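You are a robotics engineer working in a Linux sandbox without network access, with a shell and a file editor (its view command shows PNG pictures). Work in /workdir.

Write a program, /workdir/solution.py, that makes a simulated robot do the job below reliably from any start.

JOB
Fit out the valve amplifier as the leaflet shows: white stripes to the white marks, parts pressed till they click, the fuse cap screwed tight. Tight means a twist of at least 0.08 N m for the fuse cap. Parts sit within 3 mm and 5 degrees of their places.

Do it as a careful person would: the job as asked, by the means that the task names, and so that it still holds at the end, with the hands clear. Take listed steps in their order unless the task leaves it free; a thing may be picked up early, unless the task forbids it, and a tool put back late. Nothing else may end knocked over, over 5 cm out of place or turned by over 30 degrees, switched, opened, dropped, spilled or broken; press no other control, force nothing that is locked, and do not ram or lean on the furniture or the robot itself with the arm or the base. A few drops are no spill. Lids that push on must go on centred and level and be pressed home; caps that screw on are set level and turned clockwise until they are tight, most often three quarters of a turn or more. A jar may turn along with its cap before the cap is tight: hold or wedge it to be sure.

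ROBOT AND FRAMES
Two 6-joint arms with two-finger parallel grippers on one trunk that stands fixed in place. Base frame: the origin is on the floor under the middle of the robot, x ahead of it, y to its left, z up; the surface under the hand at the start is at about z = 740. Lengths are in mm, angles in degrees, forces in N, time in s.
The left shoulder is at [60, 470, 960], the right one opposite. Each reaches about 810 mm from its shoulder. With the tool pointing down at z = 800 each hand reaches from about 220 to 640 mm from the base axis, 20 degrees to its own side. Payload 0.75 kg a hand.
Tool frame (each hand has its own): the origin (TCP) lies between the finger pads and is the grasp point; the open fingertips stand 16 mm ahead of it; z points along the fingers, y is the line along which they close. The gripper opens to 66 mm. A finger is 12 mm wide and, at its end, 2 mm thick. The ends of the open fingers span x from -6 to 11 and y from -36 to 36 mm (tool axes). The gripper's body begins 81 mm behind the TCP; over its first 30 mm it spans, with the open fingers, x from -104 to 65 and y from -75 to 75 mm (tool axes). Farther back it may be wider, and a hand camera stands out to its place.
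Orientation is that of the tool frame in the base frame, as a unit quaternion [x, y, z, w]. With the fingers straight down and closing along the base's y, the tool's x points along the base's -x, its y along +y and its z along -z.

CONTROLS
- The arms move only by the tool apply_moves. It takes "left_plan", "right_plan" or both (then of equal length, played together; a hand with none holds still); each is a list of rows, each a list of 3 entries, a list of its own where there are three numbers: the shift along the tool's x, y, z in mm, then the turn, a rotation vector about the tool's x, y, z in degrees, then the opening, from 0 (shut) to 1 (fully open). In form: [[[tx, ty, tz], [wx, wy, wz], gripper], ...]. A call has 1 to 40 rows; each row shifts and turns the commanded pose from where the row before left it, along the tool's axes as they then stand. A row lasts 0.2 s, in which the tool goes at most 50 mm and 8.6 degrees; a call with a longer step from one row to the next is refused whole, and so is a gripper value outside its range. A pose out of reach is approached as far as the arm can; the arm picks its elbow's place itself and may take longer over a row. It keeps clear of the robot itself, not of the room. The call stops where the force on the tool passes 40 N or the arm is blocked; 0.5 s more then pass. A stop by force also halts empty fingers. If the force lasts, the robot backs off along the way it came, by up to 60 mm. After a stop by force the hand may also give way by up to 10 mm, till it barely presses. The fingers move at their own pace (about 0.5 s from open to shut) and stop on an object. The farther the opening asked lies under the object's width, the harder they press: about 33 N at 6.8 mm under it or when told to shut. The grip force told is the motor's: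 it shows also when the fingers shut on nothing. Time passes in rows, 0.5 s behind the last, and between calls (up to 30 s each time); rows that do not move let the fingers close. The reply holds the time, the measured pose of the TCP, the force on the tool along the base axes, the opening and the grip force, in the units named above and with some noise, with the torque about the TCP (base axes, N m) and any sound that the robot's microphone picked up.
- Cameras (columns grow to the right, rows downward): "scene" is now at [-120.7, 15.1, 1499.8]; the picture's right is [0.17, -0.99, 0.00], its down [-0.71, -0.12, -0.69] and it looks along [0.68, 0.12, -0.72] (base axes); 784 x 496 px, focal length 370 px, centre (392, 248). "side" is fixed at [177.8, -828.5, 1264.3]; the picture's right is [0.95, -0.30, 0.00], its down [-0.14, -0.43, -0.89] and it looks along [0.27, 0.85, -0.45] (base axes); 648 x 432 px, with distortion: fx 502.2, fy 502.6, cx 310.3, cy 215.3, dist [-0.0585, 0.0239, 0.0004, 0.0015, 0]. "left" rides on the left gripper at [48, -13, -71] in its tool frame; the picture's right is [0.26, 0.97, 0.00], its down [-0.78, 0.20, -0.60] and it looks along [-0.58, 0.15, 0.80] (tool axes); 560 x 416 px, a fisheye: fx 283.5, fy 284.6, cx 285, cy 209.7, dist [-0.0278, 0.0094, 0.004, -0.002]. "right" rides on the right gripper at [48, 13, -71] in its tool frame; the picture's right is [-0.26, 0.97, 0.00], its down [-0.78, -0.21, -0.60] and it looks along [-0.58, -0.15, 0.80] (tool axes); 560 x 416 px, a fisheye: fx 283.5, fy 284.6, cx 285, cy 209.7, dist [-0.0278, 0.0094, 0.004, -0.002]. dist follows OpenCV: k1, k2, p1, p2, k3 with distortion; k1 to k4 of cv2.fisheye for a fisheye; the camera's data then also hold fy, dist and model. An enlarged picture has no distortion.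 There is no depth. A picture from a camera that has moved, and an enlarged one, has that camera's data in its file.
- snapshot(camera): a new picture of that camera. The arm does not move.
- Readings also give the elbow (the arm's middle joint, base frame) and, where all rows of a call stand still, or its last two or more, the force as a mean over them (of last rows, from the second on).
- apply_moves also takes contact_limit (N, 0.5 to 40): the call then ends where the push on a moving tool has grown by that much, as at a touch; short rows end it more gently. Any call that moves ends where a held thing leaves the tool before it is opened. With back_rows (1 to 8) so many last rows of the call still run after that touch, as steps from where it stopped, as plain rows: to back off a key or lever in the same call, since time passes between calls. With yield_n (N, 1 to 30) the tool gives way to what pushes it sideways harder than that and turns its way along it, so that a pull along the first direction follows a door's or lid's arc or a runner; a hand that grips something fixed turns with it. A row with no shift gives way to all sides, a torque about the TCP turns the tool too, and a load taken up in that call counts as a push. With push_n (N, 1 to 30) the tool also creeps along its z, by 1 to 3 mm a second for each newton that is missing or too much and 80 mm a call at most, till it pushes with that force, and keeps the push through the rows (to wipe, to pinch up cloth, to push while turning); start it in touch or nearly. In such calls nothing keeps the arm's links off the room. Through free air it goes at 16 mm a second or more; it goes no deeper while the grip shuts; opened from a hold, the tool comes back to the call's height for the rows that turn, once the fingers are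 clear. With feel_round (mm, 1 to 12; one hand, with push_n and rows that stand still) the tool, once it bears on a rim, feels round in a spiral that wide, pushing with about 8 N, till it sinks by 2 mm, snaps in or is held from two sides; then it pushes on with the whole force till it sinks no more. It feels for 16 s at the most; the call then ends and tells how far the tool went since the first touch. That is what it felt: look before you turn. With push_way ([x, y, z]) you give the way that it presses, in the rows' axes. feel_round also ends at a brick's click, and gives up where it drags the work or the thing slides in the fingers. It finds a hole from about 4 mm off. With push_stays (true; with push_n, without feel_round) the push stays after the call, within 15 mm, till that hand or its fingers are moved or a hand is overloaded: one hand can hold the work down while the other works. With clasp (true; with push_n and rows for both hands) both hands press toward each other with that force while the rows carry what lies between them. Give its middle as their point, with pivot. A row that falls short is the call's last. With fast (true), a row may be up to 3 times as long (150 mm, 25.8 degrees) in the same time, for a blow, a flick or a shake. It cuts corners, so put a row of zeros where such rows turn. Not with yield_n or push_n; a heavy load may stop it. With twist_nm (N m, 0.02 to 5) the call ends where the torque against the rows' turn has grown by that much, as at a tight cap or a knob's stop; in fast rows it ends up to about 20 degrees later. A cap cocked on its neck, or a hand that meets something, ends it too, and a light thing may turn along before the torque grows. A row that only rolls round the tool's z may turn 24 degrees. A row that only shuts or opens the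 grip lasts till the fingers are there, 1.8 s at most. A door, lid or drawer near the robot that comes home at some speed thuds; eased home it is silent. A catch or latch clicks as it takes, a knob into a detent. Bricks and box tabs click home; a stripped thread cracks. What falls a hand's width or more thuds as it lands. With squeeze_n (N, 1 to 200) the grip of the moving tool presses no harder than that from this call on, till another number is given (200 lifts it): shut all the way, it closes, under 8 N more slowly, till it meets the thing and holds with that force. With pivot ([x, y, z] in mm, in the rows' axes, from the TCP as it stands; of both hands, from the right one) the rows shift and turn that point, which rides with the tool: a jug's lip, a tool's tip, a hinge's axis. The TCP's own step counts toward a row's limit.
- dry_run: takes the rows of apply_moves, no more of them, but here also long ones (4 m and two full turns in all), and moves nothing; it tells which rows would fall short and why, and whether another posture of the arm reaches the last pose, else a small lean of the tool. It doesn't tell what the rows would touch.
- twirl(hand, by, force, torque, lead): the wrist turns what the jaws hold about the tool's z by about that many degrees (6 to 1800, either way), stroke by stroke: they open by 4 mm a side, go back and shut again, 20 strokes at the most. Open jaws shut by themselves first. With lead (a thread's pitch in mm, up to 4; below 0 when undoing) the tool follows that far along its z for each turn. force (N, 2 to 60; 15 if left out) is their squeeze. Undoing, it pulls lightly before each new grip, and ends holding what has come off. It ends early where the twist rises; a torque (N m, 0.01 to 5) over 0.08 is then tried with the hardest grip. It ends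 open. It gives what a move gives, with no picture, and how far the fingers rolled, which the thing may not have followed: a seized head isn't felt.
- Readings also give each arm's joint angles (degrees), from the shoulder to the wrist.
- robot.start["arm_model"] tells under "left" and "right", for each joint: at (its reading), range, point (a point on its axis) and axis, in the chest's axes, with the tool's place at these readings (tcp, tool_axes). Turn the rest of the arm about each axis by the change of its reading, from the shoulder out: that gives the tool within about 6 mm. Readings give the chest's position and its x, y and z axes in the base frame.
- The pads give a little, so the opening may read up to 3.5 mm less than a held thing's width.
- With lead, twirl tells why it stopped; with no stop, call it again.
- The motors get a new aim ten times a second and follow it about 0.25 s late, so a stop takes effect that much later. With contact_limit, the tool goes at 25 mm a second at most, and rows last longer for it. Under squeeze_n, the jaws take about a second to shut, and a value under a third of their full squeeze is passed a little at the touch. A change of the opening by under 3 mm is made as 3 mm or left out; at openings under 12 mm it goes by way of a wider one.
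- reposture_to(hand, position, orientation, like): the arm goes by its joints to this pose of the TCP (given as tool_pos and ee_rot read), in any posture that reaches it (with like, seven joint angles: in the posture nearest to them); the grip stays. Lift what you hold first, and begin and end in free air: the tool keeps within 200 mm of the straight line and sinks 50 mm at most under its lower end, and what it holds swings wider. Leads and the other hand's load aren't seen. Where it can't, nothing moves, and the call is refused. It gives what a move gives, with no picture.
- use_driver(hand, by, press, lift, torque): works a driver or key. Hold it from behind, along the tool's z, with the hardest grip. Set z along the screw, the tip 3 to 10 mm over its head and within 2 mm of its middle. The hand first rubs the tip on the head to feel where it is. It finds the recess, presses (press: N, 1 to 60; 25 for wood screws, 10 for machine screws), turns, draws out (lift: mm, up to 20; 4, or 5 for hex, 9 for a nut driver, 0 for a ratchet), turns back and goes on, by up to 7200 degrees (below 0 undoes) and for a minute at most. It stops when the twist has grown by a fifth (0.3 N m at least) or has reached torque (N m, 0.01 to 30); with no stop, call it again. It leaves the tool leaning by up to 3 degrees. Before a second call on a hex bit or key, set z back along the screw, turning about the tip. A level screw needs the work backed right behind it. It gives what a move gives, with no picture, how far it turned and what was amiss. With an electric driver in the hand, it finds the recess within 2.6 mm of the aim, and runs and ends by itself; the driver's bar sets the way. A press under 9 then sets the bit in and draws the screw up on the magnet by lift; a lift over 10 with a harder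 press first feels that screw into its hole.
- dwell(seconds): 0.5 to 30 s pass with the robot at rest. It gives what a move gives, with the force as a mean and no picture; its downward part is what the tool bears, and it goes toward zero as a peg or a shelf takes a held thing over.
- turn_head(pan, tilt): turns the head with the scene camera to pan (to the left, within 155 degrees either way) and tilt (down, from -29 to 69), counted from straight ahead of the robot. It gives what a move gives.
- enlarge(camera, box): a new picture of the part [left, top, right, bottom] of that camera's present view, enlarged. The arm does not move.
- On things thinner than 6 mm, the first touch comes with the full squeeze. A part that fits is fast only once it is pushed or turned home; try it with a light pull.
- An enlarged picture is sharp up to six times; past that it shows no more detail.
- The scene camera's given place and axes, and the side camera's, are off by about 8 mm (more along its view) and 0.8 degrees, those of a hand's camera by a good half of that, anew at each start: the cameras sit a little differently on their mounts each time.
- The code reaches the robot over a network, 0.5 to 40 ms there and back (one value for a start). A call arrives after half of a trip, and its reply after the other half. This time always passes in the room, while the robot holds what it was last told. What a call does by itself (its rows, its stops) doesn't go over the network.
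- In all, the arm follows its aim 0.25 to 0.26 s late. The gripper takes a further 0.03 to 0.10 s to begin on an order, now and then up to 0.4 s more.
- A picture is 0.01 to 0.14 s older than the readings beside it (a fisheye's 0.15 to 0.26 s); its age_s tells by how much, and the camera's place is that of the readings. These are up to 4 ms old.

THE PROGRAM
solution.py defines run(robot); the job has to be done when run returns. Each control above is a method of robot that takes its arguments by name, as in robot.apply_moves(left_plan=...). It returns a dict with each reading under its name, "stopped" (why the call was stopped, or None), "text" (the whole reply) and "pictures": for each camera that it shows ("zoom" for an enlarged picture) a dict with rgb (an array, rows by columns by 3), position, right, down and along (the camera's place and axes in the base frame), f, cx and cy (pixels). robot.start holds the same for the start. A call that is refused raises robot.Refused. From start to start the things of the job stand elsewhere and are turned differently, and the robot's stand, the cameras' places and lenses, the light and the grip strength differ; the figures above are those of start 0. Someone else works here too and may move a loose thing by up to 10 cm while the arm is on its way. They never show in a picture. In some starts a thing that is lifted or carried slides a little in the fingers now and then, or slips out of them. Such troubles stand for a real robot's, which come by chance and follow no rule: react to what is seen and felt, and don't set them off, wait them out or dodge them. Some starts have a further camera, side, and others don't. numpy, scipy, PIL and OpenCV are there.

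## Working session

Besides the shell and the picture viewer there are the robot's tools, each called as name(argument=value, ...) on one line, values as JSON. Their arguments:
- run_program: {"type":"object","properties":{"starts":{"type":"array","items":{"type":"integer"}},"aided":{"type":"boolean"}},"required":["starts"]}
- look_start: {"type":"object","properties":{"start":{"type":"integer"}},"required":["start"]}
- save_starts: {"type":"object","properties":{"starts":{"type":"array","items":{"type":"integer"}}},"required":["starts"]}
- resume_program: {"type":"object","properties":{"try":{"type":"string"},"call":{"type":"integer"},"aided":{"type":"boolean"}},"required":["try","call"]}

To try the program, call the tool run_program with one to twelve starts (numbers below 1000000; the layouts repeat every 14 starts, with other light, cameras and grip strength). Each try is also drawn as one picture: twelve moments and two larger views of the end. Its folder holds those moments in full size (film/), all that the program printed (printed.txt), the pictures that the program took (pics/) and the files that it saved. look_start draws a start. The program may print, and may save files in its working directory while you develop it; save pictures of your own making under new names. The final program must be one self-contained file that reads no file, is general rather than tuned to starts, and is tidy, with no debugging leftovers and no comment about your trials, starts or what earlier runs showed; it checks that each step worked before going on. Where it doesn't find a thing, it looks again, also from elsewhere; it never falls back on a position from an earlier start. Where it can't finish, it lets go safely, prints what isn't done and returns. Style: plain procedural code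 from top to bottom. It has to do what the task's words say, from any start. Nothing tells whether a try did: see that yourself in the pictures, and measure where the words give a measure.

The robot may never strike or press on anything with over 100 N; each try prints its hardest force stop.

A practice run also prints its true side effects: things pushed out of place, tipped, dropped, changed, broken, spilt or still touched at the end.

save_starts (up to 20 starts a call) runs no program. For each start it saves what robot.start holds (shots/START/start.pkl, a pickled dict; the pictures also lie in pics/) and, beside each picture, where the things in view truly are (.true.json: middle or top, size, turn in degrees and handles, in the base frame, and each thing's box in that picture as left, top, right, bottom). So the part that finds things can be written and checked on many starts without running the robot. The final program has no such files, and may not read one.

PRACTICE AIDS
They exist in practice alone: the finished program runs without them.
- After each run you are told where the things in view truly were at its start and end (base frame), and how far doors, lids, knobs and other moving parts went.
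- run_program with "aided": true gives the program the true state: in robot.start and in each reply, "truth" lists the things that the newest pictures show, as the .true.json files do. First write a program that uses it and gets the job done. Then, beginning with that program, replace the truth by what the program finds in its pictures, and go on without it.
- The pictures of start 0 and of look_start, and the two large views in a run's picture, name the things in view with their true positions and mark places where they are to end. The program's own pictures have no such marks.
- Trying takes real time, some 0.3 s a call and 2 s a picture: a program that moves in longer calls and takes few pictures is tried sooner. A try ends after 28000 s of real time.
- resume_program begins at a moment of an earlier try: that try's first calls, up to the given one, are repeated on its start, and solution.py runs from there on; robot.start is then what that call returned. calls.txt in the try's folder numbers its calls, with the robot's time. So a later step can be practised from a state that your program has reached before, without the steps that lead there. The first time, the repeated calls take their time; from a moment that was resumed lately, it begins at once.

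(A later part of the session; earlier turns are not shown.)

```bash
cd /workdir; cat src/10_geo.py src/15_arm.py src/40_move.py src/45_look.py
```

```text
"""Fit out the valve amplifier with two arms, as its leaflet shows."""
import contextlib
import itertools

import cv2
import numpy as np
from scipy.linalg import expm
from scipy.ndimage import gaussian_filter1d, maximum_filter1d
from scipy.optimize import least_squares
from scipy.spatial import ConvexHull
from scipy.spatial.transform import Rotation

# ---------------------------------------------------------------------------------------------
# Poses (4 x 4 matrices; millimetres and degrees) and convex solids
# ---------------------------------------------------------------------------------------------
X, Y, Z = np.eye(3)
norm, inv = np.linalg.norm, np.linalg.inv


class Record:
    """A bundle of named values."""

    def __init__(self, **values):
        vars(self).update(values)


def unit(v):
    v = np.asarray(v, float)
    return v / np.maximum(norm(v, axis=-1, keepdims=True), 1e-9)


def wrap(a):
    return (a + 180) % 360 - 180


def sin(a):
    return np.sin(np.radians(a))


def cos(a):
    return np.cos(np.radians(a))


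def atan2(y, x):
    return np.degrees(np.arctan2(y, x))


def acos(value):
    return np.degrees(np.arccos(np.clip(value, -1, 1)))


def angle(a, b):
    return acos(unit(a) @ unit(b))


def shift(x=0., y=0., z=0.):
    return np.array([[1., 0, 0, x], [0, 1, 0, y], [0, 0, 1, z], [0, 0, 0, 1]])


def rx(a):
    c, s = cos(a), sin(a)
    return np.array([[1, 0, 0, 0], [0, c, -s, 0], [0, s, c, 0], [0, 0, 0, 1.]])


def ry(a):
    c, s = cos(a), sin(a)
    return np.array([[c, 0, s, 0], [0, 1, 0, 0], [-s, 0, c, 0], [0, 0, 0, 1.]])


def rz(a):
    c, s = cos(a), sin(a)
    return np.array([[c, -s, 0, 0], [s, c, 0, 0], [0, 0, 1, 0], [0, 0, 0, 1.]])


def frame(position, axes=np.eye(3)):
    T = np.eye(4)
    T[:3, :3], T[:3, 3] = axes, position
    return T


def along(position, z, x_hint):
    """The pose with this z axis whose x axis is nearest to the hint."""
    y = unit(np.cross(z, x_hint))
    return frame(position, np.column_stack([np.cross(y, unit(z)), y, unit(z)]))


def carry(T, points):
    """The points moved by T, or by each of an array of poses."""
    if T.ndim > 2:
        return points @ np.swapaxes(T[..., :3, :3], -1, -2) + T[..., None, :3, 3]
    return np.asarray(points, float) @ T[:3, :3].T + T[:3, 3]


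def turn_of(T):
    return np.degrees(Rotation.from_matrix(T[:3, :3]).as_rotvec())


def turned(rotation_vector, position=(0, 0, 0)):
    return frame(position, Rotation.from_rotvec(np.radians(rotation_vector)).as_matrix())


def heading(v):
    return atan2(v[1], v[0])


def between(A, B, share):
    T = A @ turned(turn_of(inv(A) @ B) * share)
    T[:3, 3] = A[:3, 3] + share * (B[:3, 3] - A[:3, 3])
    return T


def screw(twist):
    v, w = twist[:3], twist[3:]
    return expm(np.array([[0, -w[2], w[1], v[0]], [w[2], 0, -w[0], v[1]], [-w[1], w[0], 0, v[2]], [0, 0, 0, 0]]))


def freedom(T, slide, swing):
    """Twists (rows) that shift along and turn about the axes of T by so much each."""
    rows = [np.r_[T[:3, i] * s, 0, 0, 0] for i, s in enumerate(slide) if s]
    spins = [T[:3, i] * np.radians(s) for i, s in enumerate(swing) if s]
    return np.array(rows + [np.r_[np.cross(T[:3, 3], w), w] for w in spins]).reshape(-1, 6)


def ring_points(radius, z, count=16, centre=(0, 0)):
    a = np.arange(count) * 360 / count
    return np.column_stack([centre[0] + radius * cos(a), centre[1] + radius * sin(a), np.full(count, float(z))])


def hull(points):
    """A convex solid: its corners and its faces' planes (rows n, d with n . x + d <= 0 inside)."""
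    points = np.asarray(points, float)
    planes = np.unique(np.round(ConvexHull(points).equations, 5), axis=0)
    middle = (points.min(0) + points.max(0)) / 2
    return Record(points=points, planes=planes, middle=middle, reach=norm(points - middle, axis=1).max())


def block(xs, ys, zs):
    return hull(list(itertools.product(xs, ys, zs)))


def drum(radius, z0, z1, centre=(0, 0)):
    return hull(np.vstack([ring_points(radius, z, 16, centre) for z in (z0, z1)]))


def placed(T, solids):
    back = inv(T)
    return [Record(points=carry(T, s.points), planes=s.planes @ back, middle=carry(T, s.middle), reach=s.reach)
            for s in solids]


def depth_outside(solid, points):
    return (points @ solid.planes[:, :3].T + solid.planes[:, 3]).max(-1)


def gap(points, solids):
    """No more than the distance from the solids to the nearest of the points (of each set of them)."""
    return np.min([depth_outside(solid, points).min(-1) for solid in solids], 0)


def skin(solid, step):
    """Points all over a solid's surface, about a step apart."""
    low, high = solid.points.min(0), solid.points.max(0)
    grid = np.array(list(itertools.product(*[np.linspace(a, b, int((b - a) / step) + 2) for a, b in zip(low, high)])))
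    depth = depth_outside(solid, grid)
    return np.vstack([solid.points, grid[(depth < 0.1) & (depth > -0.6 * step)]])


def hidden(points, eye, solids, grow=-0.4):
    """Which of the points the solids (grown by so much) hide from the eye."""
    covered = np.zeros(len(points), bool)
    if not len(points):
        return covered
    middle = points.mean(0)
    extent, way = norm(points - middle, axis=1).max(), eye - middle
    for solid in solids:
        nearest = middle + way * np.clip((solid.middle - middle) @ way / (way @ way), 0, 1)
        if norm(solid.middle - nearest) > solid.reach + extent + 1:
            continue
        at_point = points @ solid.planes[:, :3].T + solid.planes[:, 3] - grow
        at_eye = solid.planes[:, :3] @ eye + solid.planes[:, 3] - grow
        slope = at_eye - at_point
        cross = -at_point / np.where(np.abs(slope) < 1e-9, 1e-9, slope)
        enter = np.where(slope < 0, cross, 0).max(1)
        leave = np.where(slope >= 0, cross, 1).min(1)
        covered |= np.maximum(enter, 0) < np.minimum(leave, 1)
    return covered


# ---------------------------------------------------------------------------------------------
# The arms: waist, shoulder, elbow, forearm roll, wrist pitch, wrist roll
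# ---------------------------------------------------------------------------------------------
HANDS = ("left", "right")
OTHER = {"left": "right", "right": "left"}
SIDE = {"left": -1, "right": 1}
SHOULDER = {"left": np.array([60., 470, 960]), "right": np.array([60., -470, 960])}
UPPER_ARM, ELBOW_OFFSET, FOREARM, WRIST = 305.85, 11.23, 300., 199.7
LOWEST = np.array([-175., -104, 2, -175, 4, -175])
HIGHEST = np.array([175., 70, 178, 175, 126, 175])
STIFFNESS = np.array([0.75, 4.6, 4.0, 0.17, 0.65, 0.18])     # N m a degree
FOREARM_SOLID, UPPER_ARM_SOLID = drum(38, -30, FOREARM + 30), drum(45, 0, UPPER_ARM)
OPENING = 66.
DOWN = ry(180)
arms = {hand: Record(offsets=np.zeros(7)) for hand in HANDS}


def links(hand, q):
    """The frames of the six joints (each turns about its z, y, y, x, y, x) and of the tool."""
    s = SIDE[hand]
    waist = shift(*SHOULDER[hand]) @ rz(s * q[0])
    upper = waist @ ry(q[1] + ELBOW_OFFSET)
    fore = upper @ shift(z=UPPER_ARM) @ ry(q[2] - ELBOW_OFFSET - 90)
    rolled = fore @ shift(FOREARM) @ rx(s * q[3])
    pitched = rolled @ ry(q[4])
    last = pitched @ rx(s * q[5])
    return [waist, upper, fore, rolled, pitched, last, last @ shift(WRIST) @ ry(90)]


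def forward(hand, q):
    return links(hand, q)[-1]


def posture(hand, T, slack=4.):
    """The joint angles that reach T (or each of an array of poses); NaN where they would come
    within the slack (millimetres, degrees) of the arm's limits."""
    wrist = T[..., :3, 3] - WRIST * T[..., :3, 2] - SHOULDER[hand]
    far, waist = norm(wrist, axis=-1), atan2(wrist[..., 1], wrist[..., 0])
    bend = acos((far ** 2 - UPPER_ARM ** 2 - FOREARM ** 2) / (2 * UPPER_ARM * FOREARM))
    rise = 90 - acos(wrist[..., 2] / far) + atan2(FOREARM * sin(bend), UPPER_ARM + FOREARM * cos(bend))
    ahead = np.stack([cos(waist) * cos(bend - rise), sin(waist) * cos(bend - rise), -sin(bend - rise)], -1)
    left = np.stack([-sin(waist), cos(waist), 0 * waist], -1)
    M = np.stack([ahead, left, np.cross(ahead, left)], -2) @ T[..., :3, :3]
    q = np.stack([SIDE[hand] * waist, 90 - rise - ELBOW_OFFSET, bend + ELBOW_OFFSET,
                  SIDE[hand] * atan2(M[..., 1, 2], -M[..., 2, 2]), acos(M[..., 0, 2]),
                  SIDE[hand] * atan2(M[..., 0, 1], -M[..., 0, 0])], -1)
    motors, margins = q - arms[hand].offsets[:6], slack * np.array([1, 0.3, 1, 1, 1, 1])
    good = (far < UPPER_ARM + FOREARM - slack) & ((motors > LOWEST + margins) & (motors < HIGHEST - margins)).all(-1)
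    return np.where(good[..., None], q, np.nan)


def strain(q):
    """How awkward a posture is: 0 when easy, infinite when out of reach."""
    beyond = (np.maximum(q - [90, 60, 150, 100, 108, 150], 0) / [30, 10, 10, 40, 10, 15]
              + np.maximum([-90, -70, 46, -100, 30, -150] - q, 0) / [30, 10, 16, 40, 12, 15])
    return np.nan_to_num((beyond ** 2).sum(-1), nan=np.inf)


def jacobian(hand, q, point=(0, 0, 0)):
    """Rows, one a joint: how a point of the tool moves (metres a radian) and how the tool turns."""
    frames = links(hand, q)
    axes = np.array([F[:3, i] for F, i in zip(frames, (2, 1, 1, 0, 1, 0))])
    axes[[0, 3, 5]] *= SIDE[hand]
    levers = carry(frames[-1], point) - np.array([F[:3, 3] for F in frames[:6]])
    return np.hstack([np.cross(axes, levers) / 1000, axes])


def shoulder_load(hand, q):
    """The torque (N m) of the arm's weight about the shoulder."""
    frames = links(hand, q)
    return sum(weight * carry(inv(frames[0]), frames[i][:3, 3])[0] for i, weight in ((2, 7.9), (4, 7.5), (6, 3))) / 1000


def lead(hand, q, way):
    """How far the motors' aims have to be ahead for the joints to move in these ways (+1, -1)."""
    load = shoulder_load(hand, q)
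    sag = jacobian(hand, q, (-17, 0, -100))[:, 2] * [0, 0, 1.25, 5, 2, 16] - [0, 0.16 * load, 0, 0, 0, 0]
    return sag + way * np.array([0.13, 0.17 + 0.085 * load, 0.35, 0.16, 0.17, 0.13])


# ---------------------------------------------------------------------------------------------
# Moving. Joint angles and poses are true ones (readings plus the calibrated offsets); the
# motors' aims run ahead of them by what friction, sag and a wanted push take up.
# ---------------------------------------------------------------------------------------------
state, world = Record(), Record()


class Trouble(Exception):
    """A step did not work."""


def note(reply):
    """Keep what a reply tells about the arms."""
    state.heard += "".join(line for line in reply["text"].splitlines() if line.startswith("heard"))
    for hand, arm in arms.items():
        q = np.delete(np.array(reply[hand + "_joint angles"], float), 2)
        miss = reply[hand + "_tool_pos"] - forward(hand, q)[:3, 3]
        slopes = np.radians(1000 * jacobian(hand, q)[:, :3])
        arm.motors = q + slopes @ np.linalg.solve(slopes.T @ slopes + 4 * np.eye(3), miss)
        arm.width = reply[hand + "_gripper_width"]
    return reply


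def true_joints(hand, motors, offsets):
    load = shoulder_load(hand, motors)
    return motors + offsets[:6] + [0, offsets[6] * (load - 6), 0, 0, 0, 0]


def joints(hand):
    return true_joints(hand, arms[hand].motors, arms[hand].offsets)


def tool(hand):
    return forward(hand, joints(hand))


def reset_aim(hand):
    """Set the motors' aim to where the arm stands."""
    arm = arms[hand]
    arm.aim, arm.way = forward(hand, arm.motors + lead(hand, arm.motors, 0)), np.zeros(6)
    try:
        note(state.robot.reposture_to(hand=hand, position=arm.aim[:3, 3].tolist(),
                                      orientation=Rotation.from_matrix(arm.aim[:3, :3]).as_quat().tolist(),
                                      like=np.insert(arm.motors, 2, 0).tolist()))
    except state.robot.Refused:
        arm.aim = forward(hand, arm.motors)


def rows_to(arm, aim):
    """Rows from the arm's present aim to a new one, rounded as the robot rounds them."""
    start, rows = arm.aim, []
    step = inv(start) @ aim
    count = int(max(norm(step[:3, 3]) / 49, norm(turn_of(step)) / 8.5)) + 1
    for i in range(count):
        step = inv(arm.aim) @ between(start, aim, (i + 1) / count)
        slide, turn = np.round(step[:3, 3], 1), np.round(turn_of(step), 2)
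        arm.aim = arm.aim @ turned(turn, slide)
        rows.append([slide.tolist(), turn.tolist(), arm.opening / OPENING])
    return rows


def rows_along(hand, path, pushes=None):
    """Rows that take the joints along the path; pushes (rows of N m) are for the motors to add."""
    arm, rows = arms[hand], []
    last = joints(hand)
    for i, q in enumerate(path):
        arm.way = np.where(np.abs(q - last) > 0.02, np.sign(q - last), arm.way)
        motors = 2 * q - true_joints(hand, q, arm.offsets)
        motors += lead(hand, motors, arm.way) + arm.trim[(arm.way > 0).astype(int), range(6)]
        if pushes is not None:
            motors += pushes[i] / STIFFNESS
        rows += rows_to(arm, forward(hand, np.clip(motors, LOWEST + [1, 1, 1, 1, -9, 1], HIGHEST - 0.5)))
        last = q
    return rows


def play(plans, rest=1, **options):
    """Send the hands' rows, with so many rows of rest behind them; tell whether they ended at a twist."""
    length = max(len(rows) for rows in plans.values()) + rest
    for hand, rows in plans.items():
        rows += [[[0, 0, 0], [0, 0, 0], arms[hand].opening / OPENING]] * (length - len(rows))
    for first in range(0, length, 40):
        reply = note(state.robot.apply_moves(**{hand + "_plan": rows[first:first + 40]
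                                                for hand, rows in plans.items()}, **options))
        for hand in plans:
            if reply["stopped"] or f"{hand} hand out of reach" in reply["text"]:
                reset_aim(hand)
        if reply["stopped"]:
            if "torque grew" in reply["stopped"]:
                return True
            raise Trouble(f"a move was stopped ({reply['stopped']})")
    return False


def follow(paths, rest=1):
    """Move through free air along the hands' paths, and learn from where the joints come to rest."""
    before = {hand: joints(hand) for hand in paths}
    play({hand: rows_along(hand, path) for hand, path in paths.items()}, rest)
    for hand, path in paths.items():
        arm, short = arms[hand], path[-1] - joints(hand)
        moved = np.abs(path[-1] - before[hand]) > 0.03
        if rest and np.abs(short).max() < 2.5:
            arm.trim *= 1 if np.abs(path[-1] - before[hand]).max() < 15 else 0.6
            arm.trim[(arm.way > 0).astype(int), range(6)] += 0.5 * short * moved
            arm.trim = np.clip(arm.trim, -0.8, 0.8)


def paced(hand, corners, speed=40., spin=7.5):
    """Joint angles, one a row, along straight pieces in joint space, easing off at the end."""
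    fine = np.vstack([np.linspace(a, b, int(np.abs(b - a).max() / 3) + 2)[:-1]
                      for a, b in zip(corners, corners[1:])] + [corners[-1]])
    poses = [forward(hand, q) for q in fine]
    steps = [inv(a) @ b for a, b in zip(poses, poses[1:])]
    rows = np.cumsum([0] + [max(norm(s[:3, 3]) / speed, norm(turn_of(s)) / spin, 1e-6) for s in steps])
    marks = np.linspace(0, rows[-1], int(rows[-1]) + 2)[1:]
    if rows[-1] > 2:
        marks = np.r_[0.4, np.linspace(0.4, rows[-1] - 0.3, int(rows[-1]) + 1)[1:], rows[-1]]
    return np.column_stack([np.interp(marks, rows, fine[:, j]) for j in range(6)])


def line(hand, A, B, step):
    """Joint angles along the straight way of the tool from A to B."""
    count = int(max(norm(B[:3, 3] - A[:3, 3]) / step, norm(turn_of(inv(A) @ B)) / 6)) + 1
    path = posture(hand, np.array([between(A, B, (i + 1) / count) for i in range(count)]), 0.5)
    if np.isnan(path).any() or np.abs(np.diff(path, axis=0)).max(initial=0) > 60:
        raise Trouble("a place is out of reach")
    return path


def straight(hand, T, step=12., rest=1):
    """Move the tool straight to T, by so many millimetres a row."""
    follow({hand: line(hand, tool(hand), T, step)}, rest)


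def settle_at(hand, T, point=(0, 0, 0), within=0.8, tries=5):
    """Correct the tool's pose till a point of it is that near its place (its height matters less)."""
    for _ in range(tries):
        now = tool(hand)
        if norm((carry(now, point) - carry(T, point)) * [1, 1, 0.5]) < within and norm(turn_of(inv(now) @ T)) < 1:
            break
        straight(hand, T)


def grip(hand, opening, squeeze=200):
    arms[hand].opening = float(np.clip(opening, 0, OPENING))
    play({hand: []}, 1, squeeze_n=squeeze)
    return arms[hand].width


# ---------------------------------------------------------------------------------------------
# Looking, and calibrating the arms and cameras on the chassis and the fingers
# ---------------------------------------------------------------------------------------------
def told_pose(picture):
    u, _, vt = np.linalg.svd(np.column_stack([picture["right"], picture["down"], picture["along"]]))
    return frame(picture["position"], u @ vt)


def camera_pose(camera):
    return state.head if camera == "scene" else tool(camera) @ arms[camera].mount


def hand_solids(hand, T, width):
    return placed(T, PALM[hand] + finger_solids(width))


def forearm_solids(hand, q):
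    frames = links(hand, q)
    return placed(frames[2] @ ry(90), [FOREARM_SOLID]) + placed(frames[1], [UPPER_ARM_SOLID])


def look(camera, points):
    """An enlarged picture that takes in the points."""
    lens = state.lenses[camera]
    q = carry(inv(camera_pose(camera)), points)
    if camera == "scene":
        flat = q[:, :2] / np.maximum(q[:, 2:], 1)
    else:
        off_axis = np.arctan2(norm(q[:, :2], axis=1), q[:, 2])[:, None]
        flat = unit(q[:, :2]) * off_axis * (1 + lens["dist"][0] * off_axis ** 2)
    size = np.array(lens["rgb"].shape[1::-1])
    pixels = np.clip(flat * lens["f"] + [lens["cx"], lens["cy"]], 0, size)
    shape = size if camera == "scene" else np.array([400, 400])
    half = shape / 2 * np.clip((np.ptp(pixels, axis=0) / shape).max(), 1 / 6, 1)
    middle = np.clip((pixels.min(0) + pixels.max(0)) / 2, half, size - half)
    box = np.round(np.r_[middle - half, middle + half]).astype(int).tolist()
    picture = state.robot.enlarge(camera=camera, box=box)["pictures"]["zoom"]
    view = view_of({**picture, "rgb": np.float32(picture["rgb"] * state.gains[camera])}, camera_pose(camera))
    for hand, arm in arms.items():
        solids = hand_solids(hand, tool(hand), arm.width)
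        view.covers += solids[-4:] if hand == camera else solids + forearm_solids(hand, joints(hand))
    view.robot = list(view.covers)
    return view


def ball(centre, radius):
    return centre + radius * np.vstack([np.eye(3), -np.eye(3)])


def camera_sighting(view, outline, T, slide, swing, tries):
    """The camera's pose in the frame of a known thing that is about at T, with weights for it."""
    scale = np.array([slide] * 3 + [swing] * 3)
    found = fit([view], outline, T, freedom(view.camera, scale[:3], scale[3:]), tries)
    again = fit([view], outline, found.pose, freedom(view.camera, 3 * scale[:3], 3 * scale[3:]), 0)
    doubt = again.spread * np.outer(3 * scale, 3 * scale) + np.diag([0.3] * 3 + [0.08] * 3) ** 2
    return Record(camera=inv(again.pose) @ view.camera, score=again.score, support=again.support,
                  weights=np.linalg.cholesky(np.linalg.inv(doubt)).T)


def table_colour(view, chassis):
    """The colour of the bare table in a view of the chassis: a grey half as bright as the sockets' white tops."""
    tops = carry(chassis, np.vstack([ring_points(r - 3, h, 12, (x, y)) for x, y, r, h, _ in SOCKETS]))
    white = np.percentile(sample(view.rgb, project(view, tops)), 70, axis=0)
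    shades = view.rgb[::6, ::6].reshape(-1, 3) / white + 0.001
    greys = shades[(shades.max(1) < 1.3 * shades.min(1)) & (np.abs(shades[:, 1] - 0.52) < 0.17)]
    return 0.52 * white * np.median(np.vstack([greys / greys[:, 1:2], np.ones(3)]), 0)


def solve_calibration():
    """The joints' offsets, the cameras' mounts and the chassis' place that agree best with the sightings."""
    spread = np.r_[np.tile([1.2, 1, 1, 3, 2.5, 2.5, 0.06, 3.5, 3.5, 6, 0.45, 0.45, 0.45], 2), 30, 30, 5]

    def unpack(x):
        x = x * spread
        mounts = {hand: MOUNT[hand] @ turned(x[13 * i + 10:13 * i + 13], x[13 * i + 7:13 * i + 10])
                  for i, hand in enumerate(HANDS)}
        return dict(zip(HANDS, (x[:7], x[13:20]))), mounts, state.first_chassis @ turned([0, 0, x[28]], [*x[26:28], 0])

    def misfit(x):
        offsets, mounts, chassis = unpack(x)
        rows = [x]
        for hand, motors, seen in state.sightings:
            camera = mounts[hand]
            if motors is not None:
                camera = inv(chassis) @ forward(hand, true_joints(hand, motors, offsets[hand])) @ camera
            miss = inv(seen.camera) @ camera
            rows.append(seen.weights @ np.r_[miss[:3, 3], turn_of(miss)])
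        return np.concatenate(rows)

    result = least_squares(misfit, state.calibration, loss="soft_l1", f_scale=2, ftol=1e-4)
    state.calibration = result.x
    offsets, mounts, world.chassis = unpack(result.x)
    for hand, arm in arms.items():
        arm.offsets, arm.mount = offsets[hand], mounts[hand]
    return norm(result.fun[len(spread):].reshape(-1, 6), axis=1)
```

```bash
cd /workdir; cat src/80_fit.py src/70_slide.py; cat dev/off.py
```

```text
# ---------------------------------------------------------------------------------------------
# Fitting parts
# ---------------------------------------------------------------------------------------------
FEELING = np.vstack([np.zeros((3, 3)), ring_points(1, 0, 4)[[0, 2, 1, 3]], ring_points(1.8, 0, 5)])
TRIES = 3
TIGHT = 0.14        # N m


def loose(kind):
    """The loose parts of a kind; one that has fallen on the chassis comes first."""
    if not any(part.kind is kind for part in world.loose):
        search(kind)
    parts = [part for part in world.loose if part.kind is kind]
    return [part for part in parts if on_deck(kind, part.pose)] or parts


def take(job):
    """Get a part into a hand that can fit it: directly, by way of the other hand, or after setting it down anew."""
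    seats = {hand: seat_grasps(hand, job) for hand in HANDS}
    for detour in (7, 14, 22, 30):
        def choose(hand, part):
            if not upright(part):
                return picks_across(hand, part)
            moves = picks_to_move(hand, part) if job.kind is not FUSE else []
            for option in moves:
                option.cost += seats[hand][1].min(initial=5) + detour
            return picks_to_fit(hand, part, seats[hand]) + moves

        make_room(loose(job.kind), choose)
        option = pick_up(loose(job.kind), choose)
        passed = not upright(option.part) and pass_on(option.hand, job)
        hand = OTHER[option.hand] if passed else option.hand
        if option.fits or passed and job.kind in LONG + [FUSE]:
            return hand
        set_down(hand, job)
    raise Trouble(f"no hand can fit the {job.kind.name}")


def seat_view(camera, job):
    """A view of the chassis round a job's seat."""
    around = np.clip(job.pose[:3, 3] * [1, 1, 0] + ring_points(110, 0, 8), (-150, -100, 0), (150, 100, 0))
    return chassis_view(camera, world.chassis, np.vstack([around, ball(carry(job.pose, Z * (job.rims[0] + 30)), 25)]))


def chassis_fit(view, job):
    loads = [solid for hand, arm in arms.items() if arm.load for solid in placed(tool(hand), solids_of(arm.load))]
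    return fit([Record(**{**vars(view), "covers": view.covers + loads})], chassis_outline, world.chassis,
               freedom(world.chassis @ job.pose, (4, 4, 3), (1, 1, 1)), 4)


def chassis_seen(hand, job):
    """The chassis' pose as a hand's camera shows it round a job's seat."""
    found = chassis_fit(seat_view(hand, job), job)
    if found.score < 0.4:
        raise Trouble("the chassis is not where it was")
    return found.pose


def views_of_load(hand, job):
    """The chassis' pose, and views of the load over it from the hand and from the head that agree on that pose."""
    check_hold(hand)
    chassis, load = chassis_seen(hand, job), arms[hand].load
    views = [part_view(hand, load.kind, tool(hand) @ load.pose, 10), seat_view("scene", job)]
    found = chassis_fit(views[1], job)
    views[1].camera = chassis @ inv(found.pose) @ views[1].camera
    for view in views:
        view.covers += placed(chassis, CHASSIS_SOLIDS + bodies(world.fitted))
    return chassis, views[:1 + (found.score > 0.4)]


def line_up(hand, job):
    """Bring the load over its seat, and tell the seat's pose on the chassis, turned as suits the arm."""
    load = arms[hand].load
    if job.kind.pins:
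        find_stripe(hand, np.arange(-157.5, 180, 45), 2)
    spins = np.array([rz(spin) for spin in SPINS.get(job.kind, [0])])
    cost = seat_costs(hand, job, spins @ inv(load.pose))
    if not np.isfinite(cost.min()):
        load.tries = TRIES
        raise Trouble(f"the seat of the {job.kind.name} is out of reach")
    place = job.pose @ spins[cost.argmin()]
    park(OTHER[hand])
    travel(hand, posture(hand, world.chassis @ place @ shift(z=job.rims[0] + 16) @ inv(load.pose), 0), 2)
    return place


def height_over(hand, seat):
    return (inv(seat) @ tool(hand) @ arms[hand].load.pose)[2, 3]


def bear_down(hand, seat, height, force=0):
    """Move the load down its seat's axis to a height, pressing with a force on top of that."""
    load = arms[hand].load
    start, end = (seat @ shift(z=z) @ inv(load.pose) for z in (height_over(hand, seat), height))
    path = line(hand, start, end, 2)
    pushes = [jacobian(hand, q, load.pose[:3, 3])[:, :3] @ (-force * seat[:3, 2]) for q in path]
    play({hand: rows_along(hand, path, pushes)})
    return height_over(hand, seat)


def sinks_past(hand, seat, rim):
    """Lower the load gently along the seat's axis; tell whether it goes past the height of a rim (pins: half way)."""
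    load = arms[hand].load
    above = seat @ shift(z=rim + 3.5) @ inv(load.pose)
    straight(hand, above, 5)
    settle_at(hand, above, load.pose[:3, 3], 0.5, 4)
    return all(any(bear_down(hand, seat, height, force) < height + 1.5 for force in (0, 2, 4))
               for height in ((rim - 3.5, rim / 2) if load.kind.pins else (rim - 3.5,)))


def pass_rim(hand, job, place, rim):
    """Get the load past a rim, measuring it anew after each miss; tell the seat's pose."""
    load = arms[hand].load
    for offset in FEELING:
        chassis, views = views_of_load(hand, job)
        pose, score = load_seen(hand, views)
        if score < 0.25:
            load.tries = TRIES
            raise Trouble(f"the {load.kind.name} is not to be seen in the hand")
        shifted, load.pose = differs(load.kind, pose, load.pose, 12, 10), pose
        if shifted:
            raise Trouble(f"the {load.kind.name} has shifted in the hand")
        seat = chassis @ place @ shift(*offset)
        if sinks_past(hand, seat, rim):
            chassis, views = views_of_load(hand, job)
            pose, score = load_seen(hand, views)
            miss = inv(chassis @ place) @ tool(hand) @ pose
            if score > 0.25 and norm(miss[:2, 3]) < 4 and miss[2, 3] < rim and angle(miss[:3, 2], Z) < 12:
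                return seat @ rz(-heading(miss[:3, 0]) * (load.kind in KNOBS))
        straight(hand, seat @ shift(z=rim + 12) @ inv(load.pose), 4, 2)
    raise Trouble(f"the {load.kind.name} does not go into its seat")


def press_home(hand, job, seat, forces):
    """Press the load into its seat, harder and harder, till it clicks or, if it has no click, is down."""
    height = bear_down(hand, seat, job.stop - 2)
    for force in forces:
        if "snap" in state.heard or height < job.stop + (-6 if job.clicks else 1):
            break
        height = bear_down(hand, seat, max(height - 5, job.stop - 4), force)
    bear_down(hand, seat, height - 0.5, 5 * job.clicks)


def press_on_top(job):
    """Press a part that stands in its seat home with shut fingertips."""
    rows, holds = grasps([job.kind.height], range(-36, 37, 6), range(0, 360, 15), [TIP[2]])
    poses = world.chassis @ job.pose @ shift(z=8) @ holds
    best = {hand: best_pose(hand, poses, (rows[:, 1] / 12) ** 2, 0, [lifted(35), lifted(-10)]) for hand in HANDS}
    hand = min(HANDS, key=lambda hand: best[hand][1])
    if best[hand][1] > 40:
        raise Trouble(f"the top of the {job.kind.name} is out of reach")
    park(OTHER[hand])
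    grip(hand, 0)
    travel(hand, posture(hand, shift(z=35) @ poses[best[hand][0]], 0), 2)
    seat, hold = chassis_seen(hand, job) @ job.pose, holds[best[hand][0]]
    straight(hand, seat @ shift(z=job.stop + 10) @ hold, 6)
    settle_at(hand, seat @ shift(z=job.stop + 10) @ hold, TIP)
    arms[hand].load = Record(pose=inv(hold))
    try:
        press_home(hand, job, seat, (8, 14, 20, 25, 29) if job.clicks else (5,))
    finally:
        arms[hand].load = None
    withdraw(hand)
    return hand


def seat_error(camera, job):
    """How far above its seat the camera shows a fitted part; infinite if it doesn't show it there."""
    T = world.chassis @ job.pose @ shift(z=job.stop)
    view = part_view(camera, job.kind, T, 45)
    view.covers += placed(world.chassis, CHASSIS_SOLIDS + [solid for other in world.fitted if other is not job
                                                           for solid in solids_of(other)])
    found = fit([view], job.kind.outline, T, freedom(T, (1.5, 1.5, 4), (1, 1, 0)), 4)
    return (inv(T) @ found.pose)[2, 3] if found.score > 0.3 else np.inf


def seat_part(hand, job):
    """Put the load into its seat, press it in and let go."""
    load = arms[hand].load
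    load.tries += 1
    place = line_up(hand, job)
    state.heard = ""
    for rim in job.rims:
        seat = pass_rim(hand, job, place, rim)
    world.fitted.append(job)
    try:
        press_home(hand, job, seat, (5, 10, 15, 20, 25) if job.clicks else (4,))
    finally:
        arms[hand].load = None
        map_room()
    grip(hand, load.width + 10)
    withdraw(hand)


def fit_part(job):
    """Fit a part and make sure that it is home: by its click, or if it has none, by the look of it."""
    hand = next((hand for hand in HANDS if arms[hand].load), None)
    if job not in world.fitted:
        hand = hand or take(job)
        seat_part(hand, job)
    for _ in range(3):
        if job.clicks and "snap" in state.heard:
            return
        error = seat_error(hand, job) if hand else np.inf
        if error > 3.5:
            park(*HANDS)
            error = min(error, seat_error("scene", job))
        if error < 3.5 and not job.clicks:
            return
        if error > 10:
            world.fitted.remove(job)
            raise Trouble(f"the {job.kind.name} is not in its seat")
        hand = press_on_top(job)
    raise Trouble(f"the {job.kind.name} does not go home")


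def tighten(job):
    """Screw the cap down, stroke by stroke, till two strokes running end at a twist that makes it tight."""
    holds = np.array([job.pose @ shift(z=19) @ rz(-turn) @ DOWN @ shift(*-PAD) for turn in np.arange(0, 360, 7.5)])
    hand = min(HANDS, key=lambda hand: np.median(strain(posture(hand, world.chassis @ holds))))

    def stroke(chassis):
        path = posture(hand, chassis @ holds, 0)
        path = np.roll(path, -np.nan_to_num(np.abs(path[:, 5] + 146 * SIDE[hand]), nan=360).argmin(), 0)[:40]
        if np.isnan(path).any():
            raise Trouble("the fuse cap is out of reach")
        return path

    park(OTHER[hand])
    arms[hand].opening = 40
    travel(hand, stroke(shift(z=40) @ world.chassis)[0], 2)
    path, stops = stroke(chassis_seen(hand, job)), 0
    start = forward(hand, path[0])
    straight(hand, start, 6)
    for _ in range(8):
        follow({hand: paced(hand, [joints(hand), path[0]], spin=8.2)})
        settle_at(hand, start, PAD, 1, 3)
        if grip(hand, 0, 28) < 2 * CAP.radius - 6:
            raise Trouble("the fuse cap is not on its holder")
        stops = stops + 1 if play({hand: rows_along(hand, path[1:])}, twist_nm=TIGHT) else 0
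        grip(hand, 38)
        if stops == 2:
            return withdraw(hand)
    raise Trouble("the fuse cap does not get tight")


# ---------------------------------------------------------------------------------------------
# Drawing the chassis up to where the hands can work on it from above
# ---------------------------------------------------------------------------------------------
# The stout features: their place, the height and width of a grasp on them, and its turns.
HANDLES = ([((x, y), max(height - 4.5, 11.5), 2 * radius, range(0, 360, 15)) for x, y, radius, height, _ in SOCKETS]
           + [(TRANSFORMER, 26, 50, (90, 270)), (FUSE_HOLDER, 14, 18, range(0, 360, 15))])


def chassis_goal(yaw):
    """Turned so, at the table's front edge, between the trays, with the fuse holder right under a hand."""
    corners = carry(rz(yaw), FOOTPRINT)
    left, right = (carry(T, TRAY_SOLIDS[0].points)[:, 1] for T in world.trays)
    low, high = right.max() + 16 - corners[:, 1].min(), left.min() - 16 - corners[:, 1].max()
    places = [shift(242 - corners[:, 0].min(), y, DECK) @ rz(yaw)
              for y in np.linspace(min(low, (low + high) / 2), max(high, (low + high) / 2), 30)]
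    reach = lambda T: min(norm(carry(T, (*FUSE_HOLDER, 0))[:2] - SHOULDER[hand][:2]) for hand in HANDS)
    return min(places, key=lambda T: abs(T[1, 3] - 25) + 5 * max(reach(T) - 583, 0))


def handle_options(hand, goal):
    """For each of the chassis' stout features, a hand's best grasps for sliding it to the goal."""
    pull, options = unit(goal[:3, 3] - world.chassis[:3, 3]), []
    for place, height, width, turns in HANDLES:
        rows, holds = grasps([height], range(-56, 57, 8), turns)
        holds = shift(*place) @ holds
        poses = world.chassis @ holds
        cost = pose_costs(hand, poses, width + 12, [backed(40), lambda _: between(world.chassis, goal, 0.5) @ holds])
        cost += strain(posture(hand, goal @ holds)) + (rows[:, 1] / 45) ** 2 + 2 * (1 - (poses[:, :3, 1] @ pull) ** 2)
        options += [Record(hold=holds[i], cost=cost[i], width=width, point=carry(poses[i], PAD))
                    for i in np.argsort(cost)[:12:2] if cost[i] < 20]
    return options


def choose_handles(goal):
    """Two grasps, well apart, that share the pull about evenly."""
    pull, pairs = unit(goal[:3, 3] - world.chassis[:3, 3]), []
    for a, b in itertools.product(*(handle_options(hand, goal) for hand in HANDS)):
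        span = b.point - a.point
        if norm(span) > 110:
            couple = np.cross((a.point + b.point) / 2 - world.chassis[:3, 3], pull)[2] / norm(span)
            pairs.append((a.cost + b.cost + 8 * abs(couple) + 400 / norm(span), a, b))
    for _, *pair in sorted(pairs, key=lambda entry: entry[0])[:150]:
        left, right = (posture(hand, world.chassis @ handle.hold) for hand, handle in zip(HANDS, pair))
        if gap(arm_points("left", left, OPENING), arm_solids("right", right, OPENING)) > 30:
            return dict(zip(HANDS, pair))
    return None


def drag(goal):
    """With both hands on the chassis, pull and steer it by as much force as it turns out to take."""
    start, lefts = world.chassis, [np.inf] * 4
    holds = {hand: shift(z=-3) @ inv(start) @ tool(hand) for hand in HANDS}
    widths = {hand: arms[hand].width for hand in HANDS}
    first = here = np.array([carry(tool(hand), PAD) for hand in HANDS])
    pull, couple = 4 * unit(goal[:3, 3] - start[:3, 3]), np.zeros(3)
    for _ in range(35):
        lefts.append(way_to_go(world.chassis, goal))
        if not 8 < lefts[-1] < lefts[-5] - 3 or any(abs(arms[hand].width - widths[hand]) > 4 for hand in HANDS):
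            break
        want, plans = between(world.chassis, goal, min(1, 22 / lefts[-1])), {}
        for hand, force in zip(HANDS, (pull + couple, pull - couple)):
            path = line(hand, world.chassis @ holds[hand], want @ holds[hand], 8)
            plans[hand] = rows_along(hand, path, [jacobian(hand, q, PAD)[:, :3] @ force for q in path])
        play(plans, 0)
        wanted = carry(want @ inv(world.chassis), here)
        here = np.array([carry(tool(hand), PAD) for hand in HANDS])
        lags = (wanted - here) * [1, 1, 0]
        pull, couple = pull + 0.11 * lags.mean(0), couple + 0.15 * (lags[0] - lags[1])
        couple *= 6 / max(norm(couple), 6)
        while max(norm(pull + couple), norm(pull - couple)) > 7:
            pull *= 0.97
        turn = rz(heading(here[1] - here[0]) - heading(first[1] - first[0]))
        world.chassis = shift(*here.mean(0)[:2]) @ turn @ shift(*-first.mean(0)[:2]) @ start
    play({hand: rows_along(hand, line(hand, tool(hand), world.chassis @ holds[hand], 8)) for hand in HANDS})


def slide_chassis(goal):
    """Take hold of the chassis, draw it towards the goal and let go."""
    map_room()
    stops = (between(world.chassis, goal, share) for share in (1, 0.6, 0.3))
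    stop, handles = next(((T, h) for T in stops for h in [choose_handles(T)] if h), (None, None))
    if not handles:
        raise Trouble("there is no hold on the chassis")
    for hand, handle in handles.items():
        arms[hand].opening = handle.width + 12
        travel(hand, posture(hand, world.chassis @ handle.hold @ shift(z=-40)))
        straight(hand, world.chassis @ handle.hold, 8)
        settle_at(hand, world.chassis @ handle.hold, PAD, 1.5)
    with contextlib.suppress(Trouble):      # the chassis may stick, or a hand slip off it
        if all([grip(hand, 0) > handle.width - 6 for hand, handle in handles.items()]):
            drag(stop)
    for hand, handle in handles.items():
        grip(hand, handle.width + 14)
    map_room()
    for hand in HANDS:
        withdraw(hand)
    park(*HANDS)
    check_chassis()
import sys; sys.path.insert(0,'/workdir')
import glob as _g
for _f in sorted(_g.glob('/workdir/src/*.py'))+['/workdir/dev/wrap.py']: exec(compile(open(_f).read(),_f,'exec'))
import glob, json
from PIL import Image
DEV.out=sys.stdout; print=builtins.print; fit=_fit; find_parts=_find_parts
def getview(run,i):
    D=undump('%s/v/%03d.pkl'%(rundir(run),i)); v=view_of(dict(rgb=cv2.imdecode(D['png'],1),f=D['f'],cx=D['centre'][0]+.5,cy=D['centre'][1]+.5),D['camera']); v.covers=D['covers']; v.D=D; return v
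def rundir(r): return r if '/' in r else glob.glob('/workdir/runs/%s_start%s'%tuple(r.split(':')))[0]
def sheet(ims,out='/workdir/view/a.png',cols=3,w=None):
    if w: ims=[cv2.resize(i,(w,int(i.shape[0]*w/i.shape[1])),interpolation=cv2.INTER_AREA) for i in ims]
    H=max(i.shape[0] for i in ims);W=max(i.shape[1] for i in ims);cols=min(cols,len(ims))
    M=np.zeros((H*((len(ims)+cols-1)//cols),W*cols,3),np.uint8)
    for k,i in enumerate(ims): M[(k//cols)*H:(k//cols)*H+i.shape[0],(k%cols)*W:(k%cols)*W+i.shape[1]]=i
    Image.fromarray(M).save(out)
import re
_gains={}
def gains_of(run):
    """white balance for runs that were recorded without one"""
    if run not in _gains:
        f=rundir(run)+'/gains.pkl'
        if os.path.exists(f): _gains[run]=pickle.load(open(f,'rb'))
        elif int(rundir(run).split('/')[-1][:3])>31: _gains[run]=dict(scene=1,left=1,right=1)
        else:
            G={}
            for i in range(3,18):
                v=getview(run,i); p='%s/v/%03d_camera_sighting.pkl'%(rundir(run),i)
                if v.D['by']=='chassis_view': G.setdefault(v.D['cam'],[]).append(table_colour(v,undump(p)['pose'] if os.path.exists(p) else v.camera@inv(camera_sighting(v,chassis_outline,v.D['chassis'],8,2.5,6).camera)))
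            _gains[run]={c:100/np.median(g,0) for c,g in G.items()}; pickle.dump(_gains[run],open(f,'wb'))
    return _gains[run]
def bview(run,i):
    D=undump('%s/v/%03d.pkl'%(rundir(run),i)); v=view_of(dict(rgb=np.float32(cv2.imdecode(D['png'],1)*gains_of(run)[D['cam']]),f=D['f'],cx=D['centre'][0]+.5,cy=D['centre'][1]+.5),D['camera']); v.covers=D['covers']; v.D=D; return v
def views_by(run,by):
    return [int(f[-7:-4]) for f in sorted(glob.glob(rundir(run)+'/v/[0-9][0-9][0-9].pkl')) if undump(f)['by']==by]
state.reading={'time':0}
RUNS=['031:43','031:46','031:47','031:49','031:50','031:53','031:54','024:28','024:30','024:31','024:34','024:37','024:38']
```

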